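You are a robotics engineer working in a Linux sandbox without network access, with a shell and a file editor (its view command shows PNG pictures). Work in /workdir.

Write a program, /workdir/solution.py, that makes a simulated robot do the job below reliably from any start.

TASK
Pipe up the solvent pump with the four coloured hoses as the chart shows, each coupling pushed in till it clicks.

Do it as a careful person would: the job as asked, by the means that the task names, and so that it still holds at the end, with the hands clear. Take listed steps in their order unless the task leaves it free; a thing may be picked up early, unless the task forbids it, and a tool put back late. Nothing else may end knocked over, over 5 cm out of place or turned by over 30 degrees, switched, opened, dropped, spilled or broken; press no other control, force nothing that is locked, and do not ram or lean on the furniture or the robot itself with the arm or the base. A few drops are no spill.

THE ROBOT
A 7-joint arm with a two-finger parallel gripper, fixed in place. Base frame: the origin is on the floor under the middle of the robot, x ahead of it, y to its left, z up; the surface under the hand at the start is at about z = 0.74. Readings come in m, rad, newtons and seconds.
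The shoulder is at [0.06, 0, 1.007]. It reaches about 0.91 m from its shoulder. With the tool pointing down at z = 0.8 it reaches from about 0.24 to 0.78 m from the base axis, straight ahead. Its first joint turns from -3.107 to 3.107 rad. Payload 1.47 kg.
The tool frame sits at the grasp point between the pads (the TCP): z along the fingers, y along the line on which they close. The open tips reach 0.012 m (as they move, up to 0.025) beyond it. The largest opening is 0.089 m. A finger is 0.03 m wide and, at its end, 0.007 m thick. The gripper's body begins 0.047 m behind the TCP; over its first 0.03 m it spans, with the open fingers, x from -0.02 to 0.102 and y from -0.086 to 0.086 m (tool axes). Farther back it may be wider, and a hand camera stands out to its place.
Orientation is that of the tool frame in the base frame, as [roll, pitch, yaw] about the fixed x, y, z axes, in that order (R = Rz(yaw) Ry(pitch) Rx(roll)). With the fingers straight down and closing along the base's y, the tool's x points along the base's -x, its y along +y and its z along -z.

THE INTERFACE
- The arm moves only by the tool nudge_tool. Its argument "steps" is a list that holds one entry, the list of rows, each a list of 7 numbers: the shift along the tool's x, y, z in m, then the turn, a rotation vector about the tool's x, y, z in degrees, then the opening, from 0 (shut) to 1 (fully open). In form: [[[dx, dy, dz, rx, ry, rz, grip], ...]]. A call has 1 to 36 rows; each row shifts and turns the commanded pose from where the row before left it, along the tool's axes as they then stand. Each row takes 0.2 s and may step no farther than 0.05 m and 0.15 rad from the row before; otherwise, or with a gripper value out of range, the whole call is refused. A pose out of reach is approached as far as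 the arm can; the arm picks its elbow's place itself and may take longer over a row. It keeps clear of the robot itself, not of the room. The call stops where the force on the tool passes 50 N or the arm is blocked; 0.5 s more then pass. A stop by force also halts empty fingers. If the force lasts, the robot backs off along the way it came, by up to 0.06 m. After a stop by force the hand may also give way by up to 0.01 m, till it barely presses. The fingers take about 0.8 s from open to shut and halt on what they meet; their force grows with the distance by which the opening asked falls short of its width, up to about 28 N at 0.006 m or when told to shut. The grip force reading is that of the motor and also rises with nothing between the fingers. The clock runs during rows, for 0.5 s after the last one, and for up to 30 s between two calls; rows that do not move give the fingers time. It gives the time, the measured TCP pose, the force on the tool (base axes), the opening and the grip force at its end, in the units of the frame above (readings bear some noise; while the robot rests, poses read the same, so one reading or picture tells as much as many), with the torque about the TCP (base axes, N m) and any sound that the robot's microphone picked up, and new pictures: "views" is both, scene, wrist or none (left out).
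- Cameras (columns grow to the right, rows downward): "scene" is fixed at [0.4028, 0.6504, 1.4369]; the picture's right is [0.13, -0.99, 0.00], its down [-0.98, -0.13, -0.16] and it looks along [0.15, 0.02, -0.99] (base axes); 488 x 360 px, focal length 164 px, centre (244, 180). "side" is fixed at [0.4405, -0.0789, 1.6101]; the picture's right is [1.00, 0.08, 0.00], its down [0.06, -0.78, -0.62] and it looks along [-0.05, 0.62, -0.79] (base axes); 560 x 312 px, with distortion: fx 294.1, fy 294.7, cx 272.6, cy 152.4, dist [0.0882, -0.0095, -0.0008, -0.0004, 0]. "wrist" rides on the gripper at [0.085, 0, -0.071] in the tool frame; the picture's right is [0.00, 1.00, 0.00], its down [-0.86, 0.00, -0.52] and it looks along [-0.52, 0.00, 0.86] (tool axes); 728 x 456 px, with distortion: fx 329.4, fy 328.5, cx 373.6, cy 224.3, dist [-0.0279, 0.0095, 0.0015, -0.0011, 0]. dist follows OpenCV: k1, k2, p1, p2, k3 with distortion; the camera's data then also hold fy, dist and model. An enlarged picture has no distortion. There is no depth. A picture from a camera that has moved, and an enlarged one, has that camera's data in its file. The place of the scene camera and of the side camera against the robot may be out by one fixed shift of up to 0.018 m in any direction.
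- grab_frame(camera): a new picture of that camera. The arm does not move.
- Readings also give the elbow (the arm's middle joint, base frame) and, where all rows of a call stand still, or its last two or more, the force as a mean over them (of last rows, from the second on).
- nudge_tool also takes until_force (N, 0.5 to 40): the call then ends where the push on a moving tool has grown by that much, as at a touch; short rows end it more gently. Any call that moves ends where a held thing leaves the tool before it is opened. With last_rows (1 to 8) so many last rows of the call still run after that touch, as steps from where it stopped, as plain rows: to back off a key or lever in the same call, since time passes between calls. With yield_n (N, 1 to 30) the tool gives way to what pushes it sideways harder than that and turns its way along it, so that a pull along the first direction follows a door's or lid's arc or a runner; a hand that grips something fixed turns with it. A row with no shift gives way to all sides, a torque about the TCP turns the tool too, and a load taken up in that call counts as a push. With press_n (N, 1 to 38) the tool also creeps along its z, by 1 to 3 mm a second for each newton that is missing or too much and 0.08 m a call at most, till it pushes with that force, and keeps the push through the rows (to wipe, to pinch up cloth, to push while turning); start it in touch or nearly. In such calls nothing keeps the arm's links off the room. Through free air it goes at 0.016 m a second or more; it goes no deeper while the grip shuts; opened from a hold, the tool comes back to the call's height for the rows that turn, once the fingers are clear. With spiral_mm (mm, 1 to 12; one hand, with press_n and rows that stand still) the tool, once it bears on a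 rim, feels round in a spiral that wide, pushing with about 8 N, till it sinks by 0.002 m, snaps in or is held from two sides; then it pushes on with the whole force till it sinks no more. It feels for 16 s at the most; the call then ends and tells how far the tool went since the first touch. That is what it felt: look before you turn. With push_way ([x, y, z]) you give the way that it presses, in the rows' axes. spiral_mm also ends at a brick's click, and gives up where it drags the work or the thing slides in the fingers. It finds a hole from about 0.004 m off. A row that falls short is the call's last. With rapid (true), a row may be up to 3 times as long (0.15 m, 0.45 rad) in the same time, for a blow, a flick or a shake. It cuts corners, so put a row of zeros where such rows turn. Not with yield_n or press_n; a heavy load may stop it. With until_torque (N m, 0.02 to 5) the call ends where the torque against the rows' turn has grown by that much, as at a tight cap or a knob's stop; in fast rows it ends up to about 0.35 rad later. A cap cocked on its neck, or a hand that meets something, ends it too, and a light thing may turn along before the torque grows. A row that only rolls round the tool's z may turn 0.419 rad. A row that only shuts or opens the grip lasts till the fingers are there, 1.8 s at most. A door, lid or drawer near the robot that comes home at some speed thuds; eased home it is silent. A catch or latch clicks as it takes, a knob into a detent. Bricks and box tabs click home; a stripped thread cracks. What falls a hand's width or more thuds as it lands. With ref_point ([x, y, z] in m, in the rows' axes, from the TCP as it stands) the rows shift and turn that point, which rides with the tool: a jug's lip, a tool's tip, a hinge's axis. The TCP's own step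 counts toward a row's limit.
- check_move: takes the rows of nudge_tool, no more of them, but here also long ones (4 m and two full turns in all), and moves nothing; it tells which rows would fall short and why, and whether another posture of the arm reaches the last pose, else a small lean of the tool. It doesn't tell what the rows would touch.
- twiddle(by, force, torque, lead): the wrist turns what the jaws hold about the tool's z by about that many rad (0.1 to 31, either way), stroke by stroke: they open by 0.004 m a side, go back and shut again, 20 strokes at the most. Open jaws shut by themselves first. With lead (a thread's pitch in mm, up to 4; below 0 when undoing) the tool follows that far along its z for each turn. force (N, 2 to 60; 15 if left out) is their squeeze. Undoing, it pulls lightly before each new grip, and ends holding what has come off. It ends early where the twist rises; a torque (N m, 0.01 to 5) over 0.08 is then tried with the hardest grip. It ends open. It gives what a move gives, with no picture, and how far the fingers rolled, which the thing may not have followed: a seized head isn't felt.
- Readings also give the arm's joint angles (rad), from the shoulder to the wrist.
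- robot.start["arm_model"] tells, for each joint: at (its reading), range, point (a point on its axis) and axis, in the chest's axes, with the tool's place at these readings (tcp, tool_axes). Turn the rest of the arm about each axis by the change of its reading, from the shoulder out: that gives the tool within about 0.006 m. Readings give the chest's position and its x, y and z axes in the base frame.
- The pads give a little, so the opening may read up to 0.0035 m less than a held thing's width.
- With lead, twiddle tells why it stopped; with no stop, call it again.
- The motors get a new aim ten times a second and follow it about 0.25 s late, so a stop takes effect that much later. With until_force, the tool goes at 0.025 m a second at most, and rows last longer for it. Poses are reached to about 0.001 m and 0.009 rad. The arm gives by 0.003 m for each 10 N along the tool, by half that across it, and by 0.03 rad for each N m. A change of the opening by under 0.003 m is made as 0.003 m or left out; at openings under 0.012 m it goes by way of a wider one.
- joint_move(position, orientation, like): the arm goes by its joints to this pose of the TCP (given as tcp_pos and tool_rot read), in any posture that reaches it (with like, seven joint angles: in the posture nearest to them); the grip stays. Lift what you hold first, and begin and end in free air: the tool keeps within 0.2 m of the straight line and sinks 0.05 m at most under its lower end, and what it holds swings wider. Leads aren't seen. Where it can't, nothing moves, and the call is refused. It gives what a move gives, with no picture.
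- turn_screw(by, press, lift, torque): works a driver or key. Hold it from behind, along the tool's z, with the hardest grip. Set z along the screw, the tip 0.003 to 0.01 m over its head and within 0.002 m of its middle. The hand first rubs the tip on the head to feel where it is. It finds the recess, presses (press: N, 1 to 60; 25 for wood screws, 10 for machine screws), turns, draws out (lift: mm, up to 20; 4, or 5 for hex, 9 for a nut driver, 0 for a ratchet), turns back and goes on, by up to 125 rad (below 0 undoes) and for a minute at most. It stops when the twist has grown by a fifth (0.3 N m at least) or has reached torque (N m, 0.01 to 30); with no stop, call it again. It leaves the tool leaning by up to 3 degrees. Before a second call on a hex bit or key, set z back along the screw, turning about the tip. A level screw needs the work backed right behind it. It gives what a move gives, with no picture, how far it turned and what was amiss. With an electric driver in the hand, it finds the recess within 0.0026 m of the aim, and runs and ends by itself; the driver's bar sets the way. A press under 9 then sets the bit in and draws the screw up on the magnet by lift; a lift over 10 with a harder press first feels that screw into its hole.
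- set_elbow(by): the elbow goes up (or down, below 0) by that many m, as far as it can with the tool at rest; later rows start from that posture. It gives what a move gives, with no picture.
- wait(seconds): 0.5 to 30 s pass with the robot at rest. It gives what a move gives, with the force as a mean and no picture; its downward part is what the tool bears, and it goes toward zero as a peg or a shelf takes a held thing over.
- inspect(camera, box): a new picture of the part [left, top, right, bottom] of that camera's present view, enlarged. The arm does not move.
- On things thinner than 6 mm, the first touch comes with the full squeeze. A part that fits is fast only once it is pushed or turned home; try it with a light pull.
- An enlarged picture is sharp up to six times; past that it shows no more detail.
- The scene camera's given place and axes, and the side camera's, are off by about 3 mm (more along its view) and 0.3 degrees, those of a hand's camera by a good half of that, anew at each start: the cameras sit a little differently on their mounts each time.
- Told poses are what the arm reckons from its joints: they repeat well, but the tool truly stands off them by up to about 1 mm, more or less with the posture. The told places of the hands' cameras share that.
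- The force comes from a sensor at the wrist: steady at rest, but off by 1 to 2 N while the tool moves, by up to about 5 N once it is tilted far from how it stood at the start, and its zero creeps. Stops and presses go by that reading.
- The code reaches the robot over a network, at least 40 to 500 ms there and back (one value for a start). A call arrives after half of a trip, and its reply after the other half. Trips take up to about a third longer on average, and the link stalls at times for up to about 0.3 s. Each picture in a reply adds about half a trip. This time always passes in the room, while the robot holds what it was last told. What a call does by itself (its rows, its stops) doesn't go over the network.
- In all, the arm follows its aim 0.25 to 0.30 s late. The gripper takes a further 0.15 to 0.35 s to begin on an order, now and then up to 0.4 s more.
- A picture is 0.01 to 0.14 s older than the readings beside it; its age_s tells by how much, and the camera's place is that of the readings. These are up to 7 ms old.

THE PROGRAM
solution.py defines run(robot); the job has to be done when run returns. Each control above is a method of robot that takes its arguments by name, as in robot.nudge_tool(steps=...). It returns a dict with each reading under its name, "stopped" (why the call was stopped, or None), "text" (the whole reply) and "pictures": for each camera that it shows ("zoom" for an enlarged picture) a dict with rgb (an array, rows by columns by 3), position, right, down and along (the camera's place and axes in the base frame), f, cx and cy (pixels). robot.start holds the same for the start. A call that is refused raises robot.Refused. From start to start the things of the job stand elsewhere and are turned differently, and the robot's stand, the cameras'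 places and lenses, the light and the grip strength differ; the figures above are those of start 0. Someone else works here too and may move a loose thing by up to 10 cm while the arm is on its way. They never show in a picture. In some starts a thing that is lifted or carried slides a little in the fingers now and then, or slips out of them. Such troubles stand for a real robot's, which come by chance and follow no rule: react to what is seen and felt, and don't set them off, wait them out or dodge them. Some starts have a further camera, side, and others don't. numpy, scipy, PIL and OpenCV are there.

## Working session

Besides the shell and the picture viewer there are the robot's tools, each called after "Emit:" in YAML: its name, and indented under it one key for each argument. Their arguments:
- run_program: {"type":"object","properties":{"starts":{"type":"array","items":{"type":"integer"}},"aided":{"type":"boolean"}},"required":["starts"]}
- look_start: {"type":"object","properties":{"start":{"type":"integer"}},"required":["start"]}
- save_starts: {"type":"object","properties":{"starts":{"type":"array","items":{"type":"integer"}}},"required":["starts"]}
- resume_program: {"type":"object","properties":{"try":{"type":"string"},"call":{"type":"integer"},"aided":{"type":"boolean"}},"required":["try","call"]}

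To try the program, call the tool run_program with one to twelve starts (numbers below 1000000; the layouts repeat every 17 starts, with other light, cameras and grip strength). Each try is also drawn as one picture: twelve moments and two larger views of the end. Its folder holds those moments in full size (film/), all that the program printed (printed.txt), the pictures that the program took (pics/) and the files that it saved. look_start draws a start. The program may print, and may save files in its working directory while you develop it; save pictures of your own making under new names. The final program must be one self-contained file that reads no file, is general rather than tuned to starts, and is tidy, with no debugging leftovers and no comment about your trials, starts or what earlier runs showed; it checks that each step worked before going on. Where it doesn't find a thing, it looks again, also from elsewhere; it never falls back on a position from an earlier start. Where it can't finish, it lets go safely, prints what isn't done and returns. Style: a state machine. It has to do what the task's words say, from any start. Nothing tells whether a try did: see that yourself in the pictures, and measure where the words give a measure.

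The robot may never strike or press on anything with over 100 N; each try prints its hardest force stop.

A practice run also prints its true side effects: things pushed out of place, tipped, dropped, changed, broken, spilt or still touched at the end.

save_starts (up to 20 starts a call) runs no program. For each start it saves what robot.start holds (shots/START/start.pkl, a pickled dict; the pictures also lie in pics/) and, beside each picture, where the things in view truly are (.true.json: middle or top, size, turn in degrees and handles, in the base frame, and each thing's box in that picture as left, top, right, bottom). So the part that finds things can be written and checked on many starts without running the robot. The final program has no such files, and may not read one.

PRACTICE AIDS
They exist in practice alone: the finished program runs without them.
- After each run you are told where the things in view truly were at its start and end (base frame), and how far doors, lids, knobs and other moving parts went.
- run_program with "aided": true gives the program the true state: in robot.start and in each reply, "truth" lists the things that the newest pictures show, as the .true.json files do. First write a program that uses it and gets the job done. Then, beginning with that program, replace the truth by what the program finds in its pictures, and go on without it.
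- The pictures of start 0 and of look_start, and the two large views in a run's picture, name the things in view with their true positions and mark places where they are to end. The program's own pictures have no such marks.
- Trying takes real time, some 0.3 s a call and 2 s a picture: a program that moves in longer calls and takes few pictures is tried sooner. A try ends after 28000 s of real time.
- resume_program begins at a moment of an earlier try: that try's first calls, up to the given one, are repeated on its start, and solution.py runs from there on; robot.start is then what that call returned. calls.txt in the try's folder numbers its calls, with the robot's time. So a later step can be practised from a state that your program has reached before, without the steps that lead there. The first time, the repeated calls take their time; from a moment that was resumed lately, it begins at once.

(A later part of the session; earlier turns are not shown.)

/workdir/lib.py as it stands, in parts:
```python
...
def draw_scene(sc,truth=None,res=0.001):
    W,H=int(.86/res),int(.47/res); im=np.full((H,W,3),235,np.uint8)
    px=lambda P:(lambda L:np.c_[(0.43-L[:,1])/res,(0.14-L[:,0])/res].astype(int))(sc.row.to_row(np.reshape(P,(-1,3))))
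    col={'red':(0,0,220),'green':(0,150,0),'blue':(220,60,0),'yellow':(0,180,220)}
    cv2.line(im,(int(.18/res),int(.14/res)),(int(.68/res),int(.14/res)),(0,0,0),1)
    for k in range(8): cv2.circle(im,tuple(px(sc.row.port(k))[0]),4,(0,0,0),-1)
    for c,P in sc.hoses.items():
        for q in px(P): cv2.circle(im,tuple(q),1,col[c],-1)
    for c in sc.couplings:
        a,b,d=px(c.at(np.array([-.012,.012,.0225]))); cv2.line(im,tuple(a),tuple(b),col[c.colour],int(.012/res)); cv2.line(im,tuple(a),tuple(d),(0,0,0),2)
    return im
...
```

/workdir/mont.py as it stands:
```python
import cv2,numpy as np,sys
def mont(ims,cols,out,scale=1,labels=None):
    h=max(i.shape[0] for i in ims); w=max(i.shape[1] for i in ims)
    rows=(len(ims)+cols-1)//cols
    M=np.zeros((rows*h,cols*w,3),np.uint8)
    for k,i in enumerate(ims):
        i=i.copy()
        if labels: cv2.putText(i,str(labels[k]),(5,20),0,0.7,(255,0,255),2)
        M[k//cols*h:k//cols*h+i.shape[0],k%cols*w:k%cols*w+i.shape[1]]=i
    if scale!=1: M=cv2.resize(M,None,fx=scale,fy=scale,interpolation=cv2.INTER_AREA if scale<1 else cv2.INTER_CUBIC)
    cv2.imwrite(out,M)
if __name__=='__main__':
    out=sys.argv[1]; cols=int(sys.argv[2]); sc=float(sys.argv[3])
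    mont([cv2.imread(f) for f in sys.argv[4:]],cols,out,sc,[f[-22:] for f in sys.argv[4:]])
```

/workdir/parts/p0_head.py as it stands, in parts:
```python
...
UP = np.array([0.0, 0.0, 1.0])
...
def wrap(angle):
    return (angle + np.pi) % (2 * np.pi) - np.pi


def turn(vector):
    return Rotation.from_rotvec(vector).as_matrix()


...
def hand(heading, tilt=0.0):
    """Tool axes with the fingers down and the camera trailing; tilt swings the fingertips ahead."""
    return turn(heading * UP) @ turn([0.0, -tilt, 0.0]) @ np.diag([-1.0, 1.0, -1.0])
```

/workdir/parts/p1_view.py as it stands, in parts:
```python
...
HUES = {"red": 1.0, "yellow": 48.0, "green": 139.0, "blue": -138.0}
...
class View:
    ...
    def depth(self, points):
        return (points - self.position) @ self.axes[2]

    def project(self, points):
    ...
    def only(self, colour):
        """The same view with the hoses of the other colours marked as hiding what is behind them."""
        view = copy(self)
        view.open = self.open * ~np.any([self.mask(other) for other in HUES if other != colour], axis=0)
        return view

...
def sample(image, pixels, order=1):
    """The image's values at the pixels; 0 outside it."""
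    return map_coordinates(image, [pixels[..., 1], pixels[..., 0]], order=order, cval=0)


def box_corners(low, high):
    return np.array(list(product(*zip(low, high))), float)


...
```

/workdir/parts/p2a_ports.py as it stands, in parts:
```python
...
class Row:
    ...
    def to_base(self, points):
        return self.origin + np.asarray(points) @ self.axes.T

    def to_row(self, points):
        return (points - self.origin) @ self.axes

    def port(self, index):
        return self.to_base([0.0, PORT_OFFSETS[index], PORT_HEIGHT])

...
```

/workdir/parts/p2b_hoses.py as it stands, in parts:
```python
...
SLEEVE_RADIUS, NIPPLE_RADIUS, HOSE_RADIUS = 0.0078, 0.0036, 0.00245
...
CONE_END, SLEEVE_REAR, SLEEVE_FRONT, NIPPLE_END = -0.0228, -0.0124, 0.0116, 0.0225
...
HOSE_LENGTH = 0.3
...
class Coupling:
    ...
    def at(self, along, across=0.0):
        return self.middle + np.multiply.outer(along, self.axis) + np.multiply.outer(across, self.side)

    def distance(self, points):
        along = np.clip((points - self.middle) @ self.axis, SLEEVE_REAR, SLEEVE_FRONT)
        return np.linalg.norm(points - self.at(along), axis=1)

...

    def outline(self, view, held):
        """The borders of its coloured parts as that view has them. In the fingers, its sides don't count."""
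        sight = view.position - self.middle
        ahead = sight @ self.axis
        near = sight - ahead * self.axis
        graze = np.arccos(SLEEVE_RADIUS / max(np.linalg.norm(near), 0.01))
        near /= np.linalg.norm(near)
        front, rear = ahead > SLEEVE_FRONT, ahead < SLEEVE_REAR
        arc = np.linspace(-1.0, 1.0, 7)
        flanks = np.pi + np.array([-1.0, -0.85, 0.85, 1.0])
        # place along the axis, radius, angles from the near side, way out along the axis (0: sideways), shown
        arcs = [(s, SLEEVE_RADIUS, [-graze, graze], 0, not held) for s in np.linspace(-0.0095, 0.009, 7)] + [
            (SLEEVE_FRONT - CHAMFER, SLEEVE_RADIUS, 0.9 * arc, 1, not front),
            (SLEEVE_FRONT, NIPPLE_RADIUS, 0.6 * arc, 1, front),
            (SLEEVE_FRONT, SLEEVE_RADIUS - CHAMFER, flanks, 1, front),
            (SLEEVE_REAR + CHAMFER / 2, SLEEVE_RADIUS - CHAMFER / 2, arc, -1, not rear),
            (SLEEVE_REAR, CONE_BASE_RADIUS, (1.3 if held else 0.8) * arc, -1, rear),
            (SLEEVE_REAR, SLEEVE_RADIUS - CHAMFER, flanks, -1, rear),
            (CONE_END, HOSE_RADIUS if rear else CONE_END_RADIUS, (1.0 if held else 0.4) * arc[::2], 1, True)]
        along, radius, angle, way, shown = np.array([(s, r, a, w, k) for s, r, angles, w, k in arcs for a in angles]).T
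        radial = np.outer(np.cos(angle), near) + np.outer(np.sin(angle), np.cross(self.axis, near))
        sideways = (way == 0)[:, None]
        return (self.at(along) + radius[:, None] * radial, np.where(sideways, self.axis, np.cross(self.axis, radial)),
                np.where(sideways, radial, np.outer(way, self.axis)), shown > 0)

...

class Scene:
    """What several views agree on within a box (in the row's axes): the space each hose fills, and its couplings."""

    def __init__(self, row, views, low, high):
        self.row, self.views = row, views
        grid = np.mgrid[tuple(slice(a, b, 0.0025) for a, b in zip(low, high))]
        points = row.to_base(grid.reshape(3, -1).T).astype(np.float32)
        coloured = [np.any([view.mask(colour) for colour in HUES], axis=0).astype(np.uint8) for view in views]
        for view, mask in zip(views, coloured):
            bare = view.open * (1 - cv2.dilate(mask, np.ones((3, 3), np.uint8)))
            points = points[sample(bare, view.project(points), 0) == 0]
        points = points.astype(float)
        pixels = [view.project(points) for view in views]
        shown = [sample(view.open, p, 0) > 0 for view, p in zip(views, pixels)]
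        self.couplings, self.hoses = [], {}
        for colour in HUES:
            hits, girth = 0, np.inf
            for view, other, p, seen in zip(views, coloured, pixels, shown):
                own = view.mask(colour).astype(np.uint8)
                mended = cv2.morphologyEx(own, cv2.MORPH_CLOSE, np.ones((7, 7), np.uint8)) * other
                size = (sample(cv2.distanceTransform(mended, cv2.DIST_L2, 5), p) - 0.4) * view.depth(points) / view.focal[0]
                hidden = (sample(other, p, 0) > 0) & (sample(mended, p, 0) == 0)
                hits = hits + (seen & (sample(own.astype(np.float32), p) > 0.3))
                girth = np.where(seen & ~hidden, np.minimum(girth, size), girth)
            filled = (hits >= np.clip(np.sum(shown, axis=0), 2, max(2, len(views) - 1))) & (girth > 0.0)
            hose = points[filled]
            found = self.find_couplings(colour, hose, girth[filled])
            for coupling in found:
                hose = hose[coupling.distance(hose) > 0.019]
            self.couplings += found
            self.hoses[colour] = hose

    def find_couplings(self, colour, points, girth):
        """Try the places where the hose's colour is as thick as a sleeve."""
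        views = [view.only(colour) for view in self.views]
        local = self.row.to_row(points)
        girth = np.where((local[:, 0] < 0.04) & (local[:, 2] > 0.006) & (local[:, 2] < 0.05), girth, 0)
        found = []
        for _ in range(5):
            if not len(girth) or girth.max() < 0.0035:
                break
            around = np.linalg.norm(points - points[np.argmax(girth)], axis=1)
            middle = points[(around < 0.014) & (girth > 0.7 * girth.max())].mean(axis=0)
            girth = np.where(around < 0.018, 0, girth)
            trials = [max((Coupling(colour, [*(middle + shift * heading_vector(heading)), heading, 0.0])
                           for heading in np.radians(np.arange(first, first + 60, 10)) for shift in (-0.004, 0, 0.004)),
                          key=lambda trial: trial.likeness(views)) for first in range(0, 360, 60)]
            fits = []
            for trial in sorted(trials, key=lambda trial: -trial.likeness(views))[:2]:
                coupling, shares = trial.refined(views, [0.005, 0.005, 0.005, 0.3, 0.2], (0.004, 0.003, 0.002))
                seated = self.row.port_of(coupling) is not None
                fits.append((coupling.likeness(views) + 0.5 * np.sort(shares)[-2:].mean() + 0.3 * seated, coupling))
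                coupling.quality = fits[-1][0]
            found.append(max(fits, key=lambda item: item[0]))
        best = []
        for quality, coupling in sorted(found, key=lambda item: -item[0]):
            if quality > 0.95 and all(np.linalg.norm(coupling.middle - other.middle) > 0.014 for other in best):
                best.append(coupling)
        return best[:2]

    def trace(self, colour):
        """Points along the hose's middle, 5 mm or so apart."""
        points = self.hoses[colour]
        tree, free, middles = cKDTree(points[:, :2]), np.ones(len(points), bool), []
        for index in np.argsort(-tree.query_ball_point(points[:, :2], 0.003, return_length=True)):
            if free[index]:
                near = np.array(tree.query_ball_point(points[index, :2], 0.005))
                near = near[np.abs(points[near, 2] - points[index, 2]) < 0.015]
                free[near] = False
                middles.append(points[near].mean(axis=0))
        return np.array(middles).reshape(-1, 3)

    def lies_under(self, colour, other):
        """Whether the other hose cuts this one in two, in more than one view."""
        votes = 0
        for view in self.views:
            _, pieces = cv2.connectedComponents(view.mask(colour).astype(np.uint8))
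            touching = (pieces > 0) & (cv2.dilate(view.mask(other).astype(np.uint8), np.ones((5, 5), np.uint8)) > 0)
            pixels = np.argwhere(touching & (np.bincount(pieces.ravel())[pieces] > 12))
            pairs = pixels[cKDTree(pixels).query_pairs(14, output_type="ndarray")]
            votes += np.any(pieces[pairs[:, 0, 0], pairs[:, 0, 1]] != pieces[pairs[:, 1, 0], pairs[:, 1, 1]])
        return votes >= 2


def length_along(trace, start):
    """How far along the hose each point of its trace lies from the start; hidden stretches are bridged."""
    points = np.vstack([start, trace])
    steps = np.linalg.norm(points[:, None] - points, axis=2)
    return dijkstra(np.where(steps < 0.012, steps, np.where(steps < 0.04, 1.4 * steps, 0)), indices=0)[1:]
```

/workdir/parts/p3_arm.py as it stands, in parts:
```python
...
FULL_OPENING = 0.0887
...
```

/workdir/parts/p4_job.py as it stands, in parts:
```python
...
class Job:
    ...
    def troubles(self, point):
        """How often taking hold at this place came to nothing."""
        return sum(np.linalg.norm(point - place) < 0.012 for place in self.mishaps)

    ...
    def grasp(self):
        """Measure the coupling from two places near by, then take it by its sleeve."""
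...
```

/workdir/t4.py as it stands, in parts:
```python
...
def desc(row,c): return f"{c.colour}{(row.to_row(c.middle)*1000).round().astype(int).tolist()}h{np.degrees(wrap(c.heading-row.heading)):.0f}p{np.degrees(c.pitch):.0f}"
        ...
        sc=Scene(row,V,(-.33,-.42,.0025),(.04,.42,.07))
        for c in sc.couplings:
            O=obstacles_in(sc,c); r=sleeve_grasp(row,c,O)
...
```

```bash
cd /workdir; python3 - <<'E'
import re
p='parts/p2b_hoses.py'; t=open(p).read()
a=t.index('    def distance(self, points):'); b=t.index('    def outline(self, view, held):')
t=t[:a]+'''    def balls(self):
        """Balls (middle, radius) that make up its body and the stub of hose behind it."""
        along, radii = np.array([(s, SLEEVE_RADIUS) for s in np.linspace(-0.007, 0.006, 4)]
                                + [(s, NIPPLE_RADIUS) for s in (-0.028, -0.022, -0.017, 0.015, 0.02)]).T
        return np.c_[self.at(along), radii]

    def in_line(self, view, points):
        """Which points that view sees in line with the sleeve."""
        rays = points - view.position
        rays /= np.linalg.norm(rays, axis=1, keepdims=True)
        gaps = np.cross(rays[:, None], self.at(np.linspace(-0.009, 0.009, 4)) - view.position)
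        return np.linalg.norm(gaps, axis=2).min(axis=1) < SLEEVE_RADIUS + 0.003

'''+t[b:]
a=t.index('class Scene:'); b=t.index('    def find_couplings')
t=t[:a]+'''class Scene:
    """What several views agree on within a box (in the row's axes): the couplings, and points along each hose."""

    def __init__(self, row, views, low, high):
        self.row, self.views = row, views
        grid = np.mgrid[tuple(slice(a, b, 0.0025) for a, b in zip(low, high))]
        points = row.to_base(grid.reshape(3, -1).T)
        coloured = [np.any([view.mask(colour) for colour in HUES], axis=0).astype(np.uint8) for view in views]
        for view, mask in zip(views, coloured):
            bare = view.open * (1 - cv2.dilate(mask, np.ones((3, 3), np.uint8)))
            points = points[sample(bare, view.project(points), 0) == 0]
        pixels = [view.project(points) for view in views]
        shown = [sample(view.open, p, 0) > 0 for view, p in zip(views, pixels)]
        self.couplings, self.hoses = [], {}
        for colour in HUES:
            hits, girth = [], np.inf
            for view, other, p, seen in zip(views, coloured, pixels, shown):
                own = view.mask(colour).astype(np.uint8)
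                mended = cv2.morphologyEx(own, cv2.MORPH_CLOSE, np.ones((7, 7), np.uint8)) * other
                size = sample(cv2.distanceTransform(mended, cv2.DIST_L2, 5), p) - 0.4
                hidden = (sample(other, p, 0) > 0) & (sample(mended, p, 0) == 0)
                hits.append(seen & (sample(own.astype(np.float32), p) > 0.3))
                girth = np.where(seen & ~hidden, np.minimum(girth, size * view.depth(points) / view.focal[0]), girth)
            filled = (np.sum(hits, axis=0) >= np.clip(np.sum(shown, axis=0), 2, 3)) & (girth > 0.0)
            hose, hits = points[filled], np.array(hits)[:, filled]
            for coupling in self.find_couplings(colour, hose, girth[filled]):
                hits &= ~np.array([coupling.in_line(view, hose) for view in views])
                self.couplings.append(coupling)
            self.hoses[colour] = self.trace(colour, hose[hits.sum(axis=0) >= 2])

'''+t[b:]
t=t.replace("                coupling.quality = fits[-1][0]\n","")
a=t.index('    def trace(self, colour):'); b=t.index('    def lies_under')
t=t[:a]+'''    def trace(self, colour, points):
        """Thin the space that a hose fills down to points along its middle, 5 mm or so apart."""
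        tree, free, middles = cKDTree(points * [1, 1, 0.4]), np.ones(len(points), bool), np.zeros((0, 3))
        crowds = tree.query_ball_point(tree.data, 0.0045)
        for index in np.argsort([-len(crowd) for crowd in crowds]):
            if free[index] and len(crowds[index]) > 2:
                free[crowds[index]] = False
                middles = np.vstack([middles, points[crowds[index]].mean(axis=0)])
        steps = 0.001 * np.mgrid[-3:4, -3:4, -8:9:2].reshape(3, -1).T
        near = (middles[:, None] + steps).reshape(-1, 3)
        score = sum(sample(cv2.GaussianBlur(view.mask(colour).astype(np.float32), (0, 0), 1.5), view.project(near))
                    for view in self.views)
        weights = (np.exp(8 * score) * (near[:, 2] > self.row.table + 0.001)).reshape(len(middles), len(steps))
        return middles + weights @ steps / (weights.sum(axis=1, keepdims=True) + 1e-9)

    def obstacles(self, coupling=None, colour=None):
        """Balls on all hoses and couplings, but for that coupling and the hose of that colour."""
        return np.vstack([np.c_[points, np.full(len(points), HOSE_RADIUS)]
                          for own, points in self.hoses.items() if own != colour]
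                         + [other.balls() for other in self.couplings if other is not coupling])

    def shows(self, colour, port):
        """Whether a sleeve of that colour stands in front of the port."""
        points = self.row.port(port) - np.outer([0.006, 0.012, 0.018], self.row.inward)
        views = [view.only(colour) for view in self.views]
        shown = np.array([sample(view.open, view.project(points), 0) > 0 for view in views])
        hits = np.array([sample(view.mask(colour), view.project(points), 0) for view in views])
        return hits[shown].sum() >= 0.75 * shown.sum()

'''+t[b:]
open(p,'w').write(t)
E
cat > parts/p3b_room.py <<'E'
# ---------------------------------------------------------------------------- room for the hand

TIP = 0.025
FINGER_HALF_WIDTH = 0.015
# how far a finger stands out beyond its pad, by height above the fingertip
FINGER_HEIGHTS, FINGER_BULGE = [0.0, 0.016, 0.017, 0.045, 0.065], [0.008, 0.008, 0.013, 0.018, 0.036]
# the port blocks, the pump and the two bottles, as boxes in the row's axes
APPARATUS = np.array([[[0.0, -0.26, -0.1], [0.052, 0.26, 0.068]], [[0.11, -0.19, -0.1], [0.3, 0.19, 0.115]],
                      [[0.098, -0.27, -0.1], [0.3, -0.19, 0.17]], [[0.098, 0.19, -0.1], [0.3, 0.27, 0.17]]])


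def finger_corners(opening, side):
    """Corners of one finger and its linkage, in tool axes."""
    tip = 0.012 + (TIP - 0.012) * np.sqrt(max(0.0, 1 - (opening / FULL_OPENING) ** 2))
    return np.array([[x, side * (opening / 2 + y), tip - height] for height, bulge in zip(FINGER_HEIGHTS, FINGER_BULGE)
                     for x in (-FINGER_HALF_WIDTH, FINGER_HALF_WIDTH) for y in (0.0, bulge)])


def finger_room(position, rot, opening, balls):
    """The gap between the balls and all that the fingers sweep in coming down and closing.

    The fingers come down by feel, so they may graze what lies under their tips.
    """
    x, y, z = ((balls[:, :3] - position) @ rot).T
    width = opening / 2 + np.interp(TIP - z + 0.5 * balls[:, 3], FINGER_HEIGHTS, FINGER_BULGE)
    gaps = np.array([np.abs(x) - FINGER_HALF_WIDTH, np.abs(y) - width, z - TIP + 0.002])
    outside = np.linalg.norm(np.maximum(gaps, 0), axis=0) + np.minimum(gaps.max(axis=0), 0)
    return (outside - balls[:, 3]).min(initial=0.02)


def apparatus_room(row, position, rot, opening):
    """The gap between the hand and the apparatus."""
    body = np.vstack([box_corners([-0.02, -0.07, -0.047], [0.02, 0.07, -0.047]),
                      box_corners([0.102, -0.025, -0.047], [0.102, 0.025, -0.047])])
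    corners = np.vstack([finger_corners(opening, 1), finger_corners(opening, -1), body])
    points = row.to_row(position + corners @ rot.T)
    return min(np.maximum(low - points, points - high).max(axis=1).min() for low, high in APPARATUS)
E
cat > parts/p3c_plan.py <<'E'
# ---------------------------------------------------------------------------- where to take hold

HOLD = np.array([-0.007, 0.0, 0.0185])  # where a coupling's middle is to sit, in tool axes
HOSE_OPENING = 0.02
CARRY_HEIGHT, TRAVEL_HEIGHT = 0.08, 0.27


def heading_of(rot):
    return np.arctan2(rot[1, 1], rot[0, 1]) - np.pi / 2


def at_height(row, point, height):
    return np.array([point[0], point[1], row.table + height])


def sleeve_grasp(scene, coupling, seen):
    """(room, pose, opening) for the sleeve of the scene's coupling, now seen there.

    The grip is deep and the opening wide where they can be; a shallow grip passes over a hose on the table.
    """
    row, balls = scene.row, scene.obstacles(coupling)
    offsets = balls[:, :3] - coupling.middle
    own = (offsets @ coupling.axis < CONE_END) & (np.linalg.norm(np.cross(offsets, coupling.axis), axis=1) < 0.005)
    balls = balls[(np.linalg.norm(offsets, axis=1) < 0.08) & ~own]
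    grasps = []
    for tilt in {np.clip(seen.pitch, -0.4, 0.3), np.clip(0.0, seen.pitch - 0.03, seen.pitch + 0.2)}:
        rot = hand(seen.heading, tilt)
        for shallow, opening in product((0.0, 0.002, 0.004), (0.032, 0.027, 0.022)):
            position = seen.middle - rot @ (HOLD + [0, 0, shallow])
            lowest = (position + finger_corners(2 * SLEEVE_RADIUS, 1) @ rot.T)[:, 2].min()
            position = position + max(0.0, row.table + 0.0007 - lowest) * UP
            room = min(finger_room(position, rot, opening, balls), apparatus_room(row, position, rot, opening))
            merit = min(room, 0.003) + 0.1 * opening - 0.3 * shallow - 0.01 * abs(tilt - seen.pitch)
            grasps.append((merit, room, (position, rot), opening))
    return max(grasps, key=lambda grasp: grasp[0])[1:]


def hose_grasps(scene, colour):
    """For straight, level stretches of the hose: (room, index among its points, pose)."""
    row, trace, others = scene.row, scene.hoses[colour], scene.obstacles(colour=colour)
    for index, point in enumerate(trace):
        near = trace[np.linalg.norm(trace - point, axis=1) < 0.017]
        if len(near) < 4:
            continue
        middle = near.mean(axis=0)
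        _, spreads, (way, _, _) = np.linalg.svd(near - middle)
        if spreads[1] > 0.35 * spreads[0] or abs(way[2]) > 0.5:
            continue
        middle += way * (way @ (point - middle))
        strands = trace[(np.linalg.norm(np.cross(trace - middle, way), axis=1) > 0.009)
                        & (np.abs((trace - middle) @ way) < FINGER_HALF_WIDTH)]
        balls = np.vstack([others, np.c_[strands, np.full(len(strands), HOSE_RADIUS)]])
        balls = balls[np.linalg.norm(balls[:, :3] - middle, axis=1) < 0.08]
        position = at_height(row, middle, max(0.0, middle[2] - row.table - 0.007) + TIP)
        for sign in (1, -1):
            rot = hand(np.arctan2(sign * way[1], sign * way[0]))
            room = min(finger_room(position - 0.002 * UP, rot, HOSE_OPENING, balls),
                       apparatus_room(row, position, rot, HOSE_OPENING))
            if room > 0:
                yield room, index, (position, rot)


def clearance(scene, points, coupling=None, colour=None):
    """How far, seen from above, the points lie from the ports and from all else but that coupling and hose."""
    balls = scene.obstacles(coupling, colour)
    gaps = cKDTree(np.vstack([balls[:, :2], [0, 0]])).query(points[..., :2])[0]
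    return np.minimum(gaps, -scene.row.to_row(points)[..., 0] - 0.01)


def free_place(scene, known, coupling, grip, tether, least_shift):
    """(position, swing): where to bring the grip so that the coupling comes to lie clear, and how to turn it.

    known is that coupling in the scene; tether is (point, reach) if the hose's other end is plugged in.
    """
    row = scene.row
    places = row.to_base(np.mgrid[-0.21:-0.04:0.01, -0.27:0.271:0.01, 0:1].reshape(3, -1).T)
    shifts = np.linalg.norm((places - grip)[:, :2], axis=1)
    effort = 8 * shifts + 10 * (shifts < least_shift)
    if tether is not None:
        effort += 100 * np.maximum(np.linalg.norm(places - tether[0], axis=1) - tether[1], 0)
    footprint = coupling.at(*np.array(list(product([-0.022, -0.007, 0.008, 0.02], [-0.012, 0.0, 0.012]))).T)
    footprint = np.vstack([footprint, np.linspace(coupling.middle, grip, 4)]) - grip
    choices = []
    for swing in np.radians([0, -25, 25, -50, 50]):
        gaps = clearance(scene, places[:, None] + footprint @ turn(swing * UP).T, known, coupling.colour)
        cost = (effort + 0.4 * abs(swing) + 0.3 * abs(wrap(coupling.heading + swing - row.heading))
                - 3 * np.minimum(gaps[:, :12].min(axis=1) / 0.025, 1) - np.minimum(gaps[:, 12:].min(axis=1) / 0.015, 1))
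        choices.append((cost.min(), places[np.argmin(cost)], swing))
    return min(choices, key=lambda choice: choice[0])[1:]


def plan_pull(scene, coupling, anchor, troubles):
    """Poses that take the hose just behind a hemmed-in coupling and lay the coupling in the clear, or None."""
    row = scene.row
    lengths = length_along(scene.hoses[coupling.colour], coupling.at(CONE_END))
    grasps = [(abs(lengths[index] - 0.03) / 0.03 - min(room, 0.008) / 0.004 + 3 * troubles(pose[0])
               + 0.2 * abs(wrap(heading_of(pose[1]) - row.heading)), lengths[index], pose)
              for room, index, pose in hose_grasps(scene, coupling.colour) if lengths[index] < 0.2]
    if not grasps:
        return None
    _, length, (position, rot) = min(grasps, key=lambda grasp: grasp[0])
    tether = None if anchor is None else (anchor, HOSE_LENGTH - length - 0.04)
    place, swing = free_place(scene, coupling, coupling, position, tether, 0.025)
    back = (position - coupling.middle) * [1, 1, 0]
    drawn = position + 0.025 * back / np.linalg.norm(back) + 0.012 * UP
    if apparatus_room(row, drawn, rot, 0.005) < 0.002:
        drawn = position + 0.012 * UP
    height, end_rot = CARRY_HEIGHT + 0.3 * length, turn(swing * UP) @ rot
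    path = [(drawn, rot), (at_height(row, drawn, height), rot), (place + height * UP, end_rot)]
    if tether is not None:
        reach = max(tether[1], np.linalg.norm(position - anchor))
        path = [(anchor + (point - anchor) * min(1.0, reach / np.linalg.norm(point - anchor)), axes)
                for point, axes in path]
    return [(position, rot)] + path + [(place + (TIP + 0.004) * UP, end_rot)]


def plan_fetch(scene, source, colour, troubles):
    """Poses that lift a loose hose by its bend, as source shows it, and lay it out before the ports, or None."""
    row, trace = scene.row, source.hoses[colour]
    local = row.to_row(trace)
    grasps = [(60 * (local[index, 0] - 2 * local[index, 2]) - min(room, 0.008) / 0.004 + 3 * troubles(pose[0]), pose)
              for room, index, pose in hose_grasps(source, colour)]
    if not grasps:
        return None
    position, rot = min(grasps, key=lambda grasp: grasp[0])[1]
    places = np.mgrid[-0.09:-0.045:0.01, -0.22:0.221:0.01, 0:1].reshape(3, -1).T
    ends = np.array(list(product([-0.025, -0.01, 0.01], [-0.05, -0.035, 0.035, 0.05], [0.0])))
    gaps = np.minimum(clearance(scene, row.to_base(places[:, None] + ends), colour=colour), 0.03)
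    inward, left, _ = places[np.argmax(gaps.mean(axis=1) + gaps.min(axis=1) - 0.02 * np.abs(places[:, 1]))]
    across = hand(row.heading + np.copysign(np.pi / 2, wrap(heading_of(rot) - row.heading)))
    start = row.to_row(position)
    hanging = 0.3 if start[0] > 0 else 0.24
    path = [(position + 0.02 * UP, rot), (row.to_base([start[0] - 0.03 * (start[0] < 0), start[1], hanging]), rot),
            (row.to_base([min(start[0] - 0.03, -0.1), start[1], hanging]), rot)]
    laying = [(0.0, hanging), (0.0, 0.2), (-0.05, 0.17), (-0.11, 0.11), (-0.135, 0.06), (-0.14, TIP + 0.004)]
    return [(position, rot)] + path + [(row.to_base([inward + back, left, height]), across) for back, height in laying]
E
cat > t4.py.new <<'E'
E
rm t4.py.new; python3 - <<'E'
t=open('/workdir/t4.py').read()
a=t.index("        for c in sc.couplings:"); b=t.index("        ims+=")
t=t[:a]+'''        print(k,round(time.time()-t,1),{c:len(p) for c,p in sc.hoses.items()})
        for c in sc.couplings:
            r=sleeve_grasp(sc,c,c)
            print('  ',desc(row,c),'room',round(r[0]*1000,1),r[2],'z',round((r[1][0][2]-c.middle[2])*1000,1))
'''+t[b:]
t=t.replace("nv=4","nv=int(os.environ.get('NV',5))")
open('/workdir/t4.py','w').write(t)
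t=open('/workdir/lib.py').read()
t=t.replace("        for q in px(P): cv2.circle(im,tuple(q),1,col[c],-1)","        for q,p in zip(px(P),P): cv2.circle(im,tuple(q),2,col[c],-1 if p[2]-sc.row.table<.006 else 1)")
open('/workdir/lib.py','w').write(t)
E
NV=4 python3 t4.py runs/011_start1 1 3 13
```

```text
1 7.2 {'red': 62, 'yellow': 62, 'green': 94, 'blue': 42}
   red[-84, -80, 8]h-29p-4 room 5.2 0.032 z 19.0
   red[-38, 31, 9]h-21p-5 room 5.4 0.032 z 19.0
   yellow[-88, -264, 6]h-11p2 room 20.0 0.032 z 19.6
   yellow[-67, -162, 7]h-12p1 room 20.0 0.032 z 19.0
   green[-118, 176, 8]h26p1 room 20.0 0.032 z 18.3
   green[-164, 269, 10]h25p6 room 20.0 0.032 z 17.7
   blue[-41, -27, 8]h15p1 room 11.4 0.032 z 18.4
   blue[-87, 71, 8]h17p-2 room -4.5 0.032 z 22.7
3 7.0 {'red': 56, 'yellow': 78, 'green': 92, 'blue': 45}
   red[-97, -80, 7]h-33p-1 room -9.5 0.032 z 22.7
   red[-39, 31, 8]h-21p1 room -9.8 0.022 z 18.4
   yellow[-12, 87, 31]h1p-1 room 3.2 0.032 z 18.6
   yellow[-116, -85, 8]h-57p-6 room -8.0 0.032 z 23.1
   green[-164, 269, 9]h25p2 room 20.0 0.032 z 18.2
   green[-118, 176, 10]h26p4 room 17.2 0.032 z 18.0
   blue[-12, 16, 31]h-0p-1 room 3.0 0.032 z 18.6
   blue[-102, 128, 9]h31p2 room 3.6 0.022 z 22.3
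13 8.3 {'red': 87, 'yellow': 55, 'green': 81, 'blue': 127}
   red[-11, -225, 29]h-0p-0 room 2.5 0.032 z 18.5
   red[-11, -144, 29]h0p-0 room 2.8 0.032 z 18.5
   yellow[-14, 87, 31]h-0p1 room 5.6 0.032 z 18.4
   yellow[-103, -62, 7]h-54p-2 room 20.0 0.032 z 18.7
   green[-163, 275, 10]h25p4 room 20.0 0.032 z 18.0
   blue[-13, 225, 32]h1p-1 room 3.4 0.032 z 18.7
   blue[-172, 156, 12]h-137p-6 room 6.0 0.032 z 19.1
```

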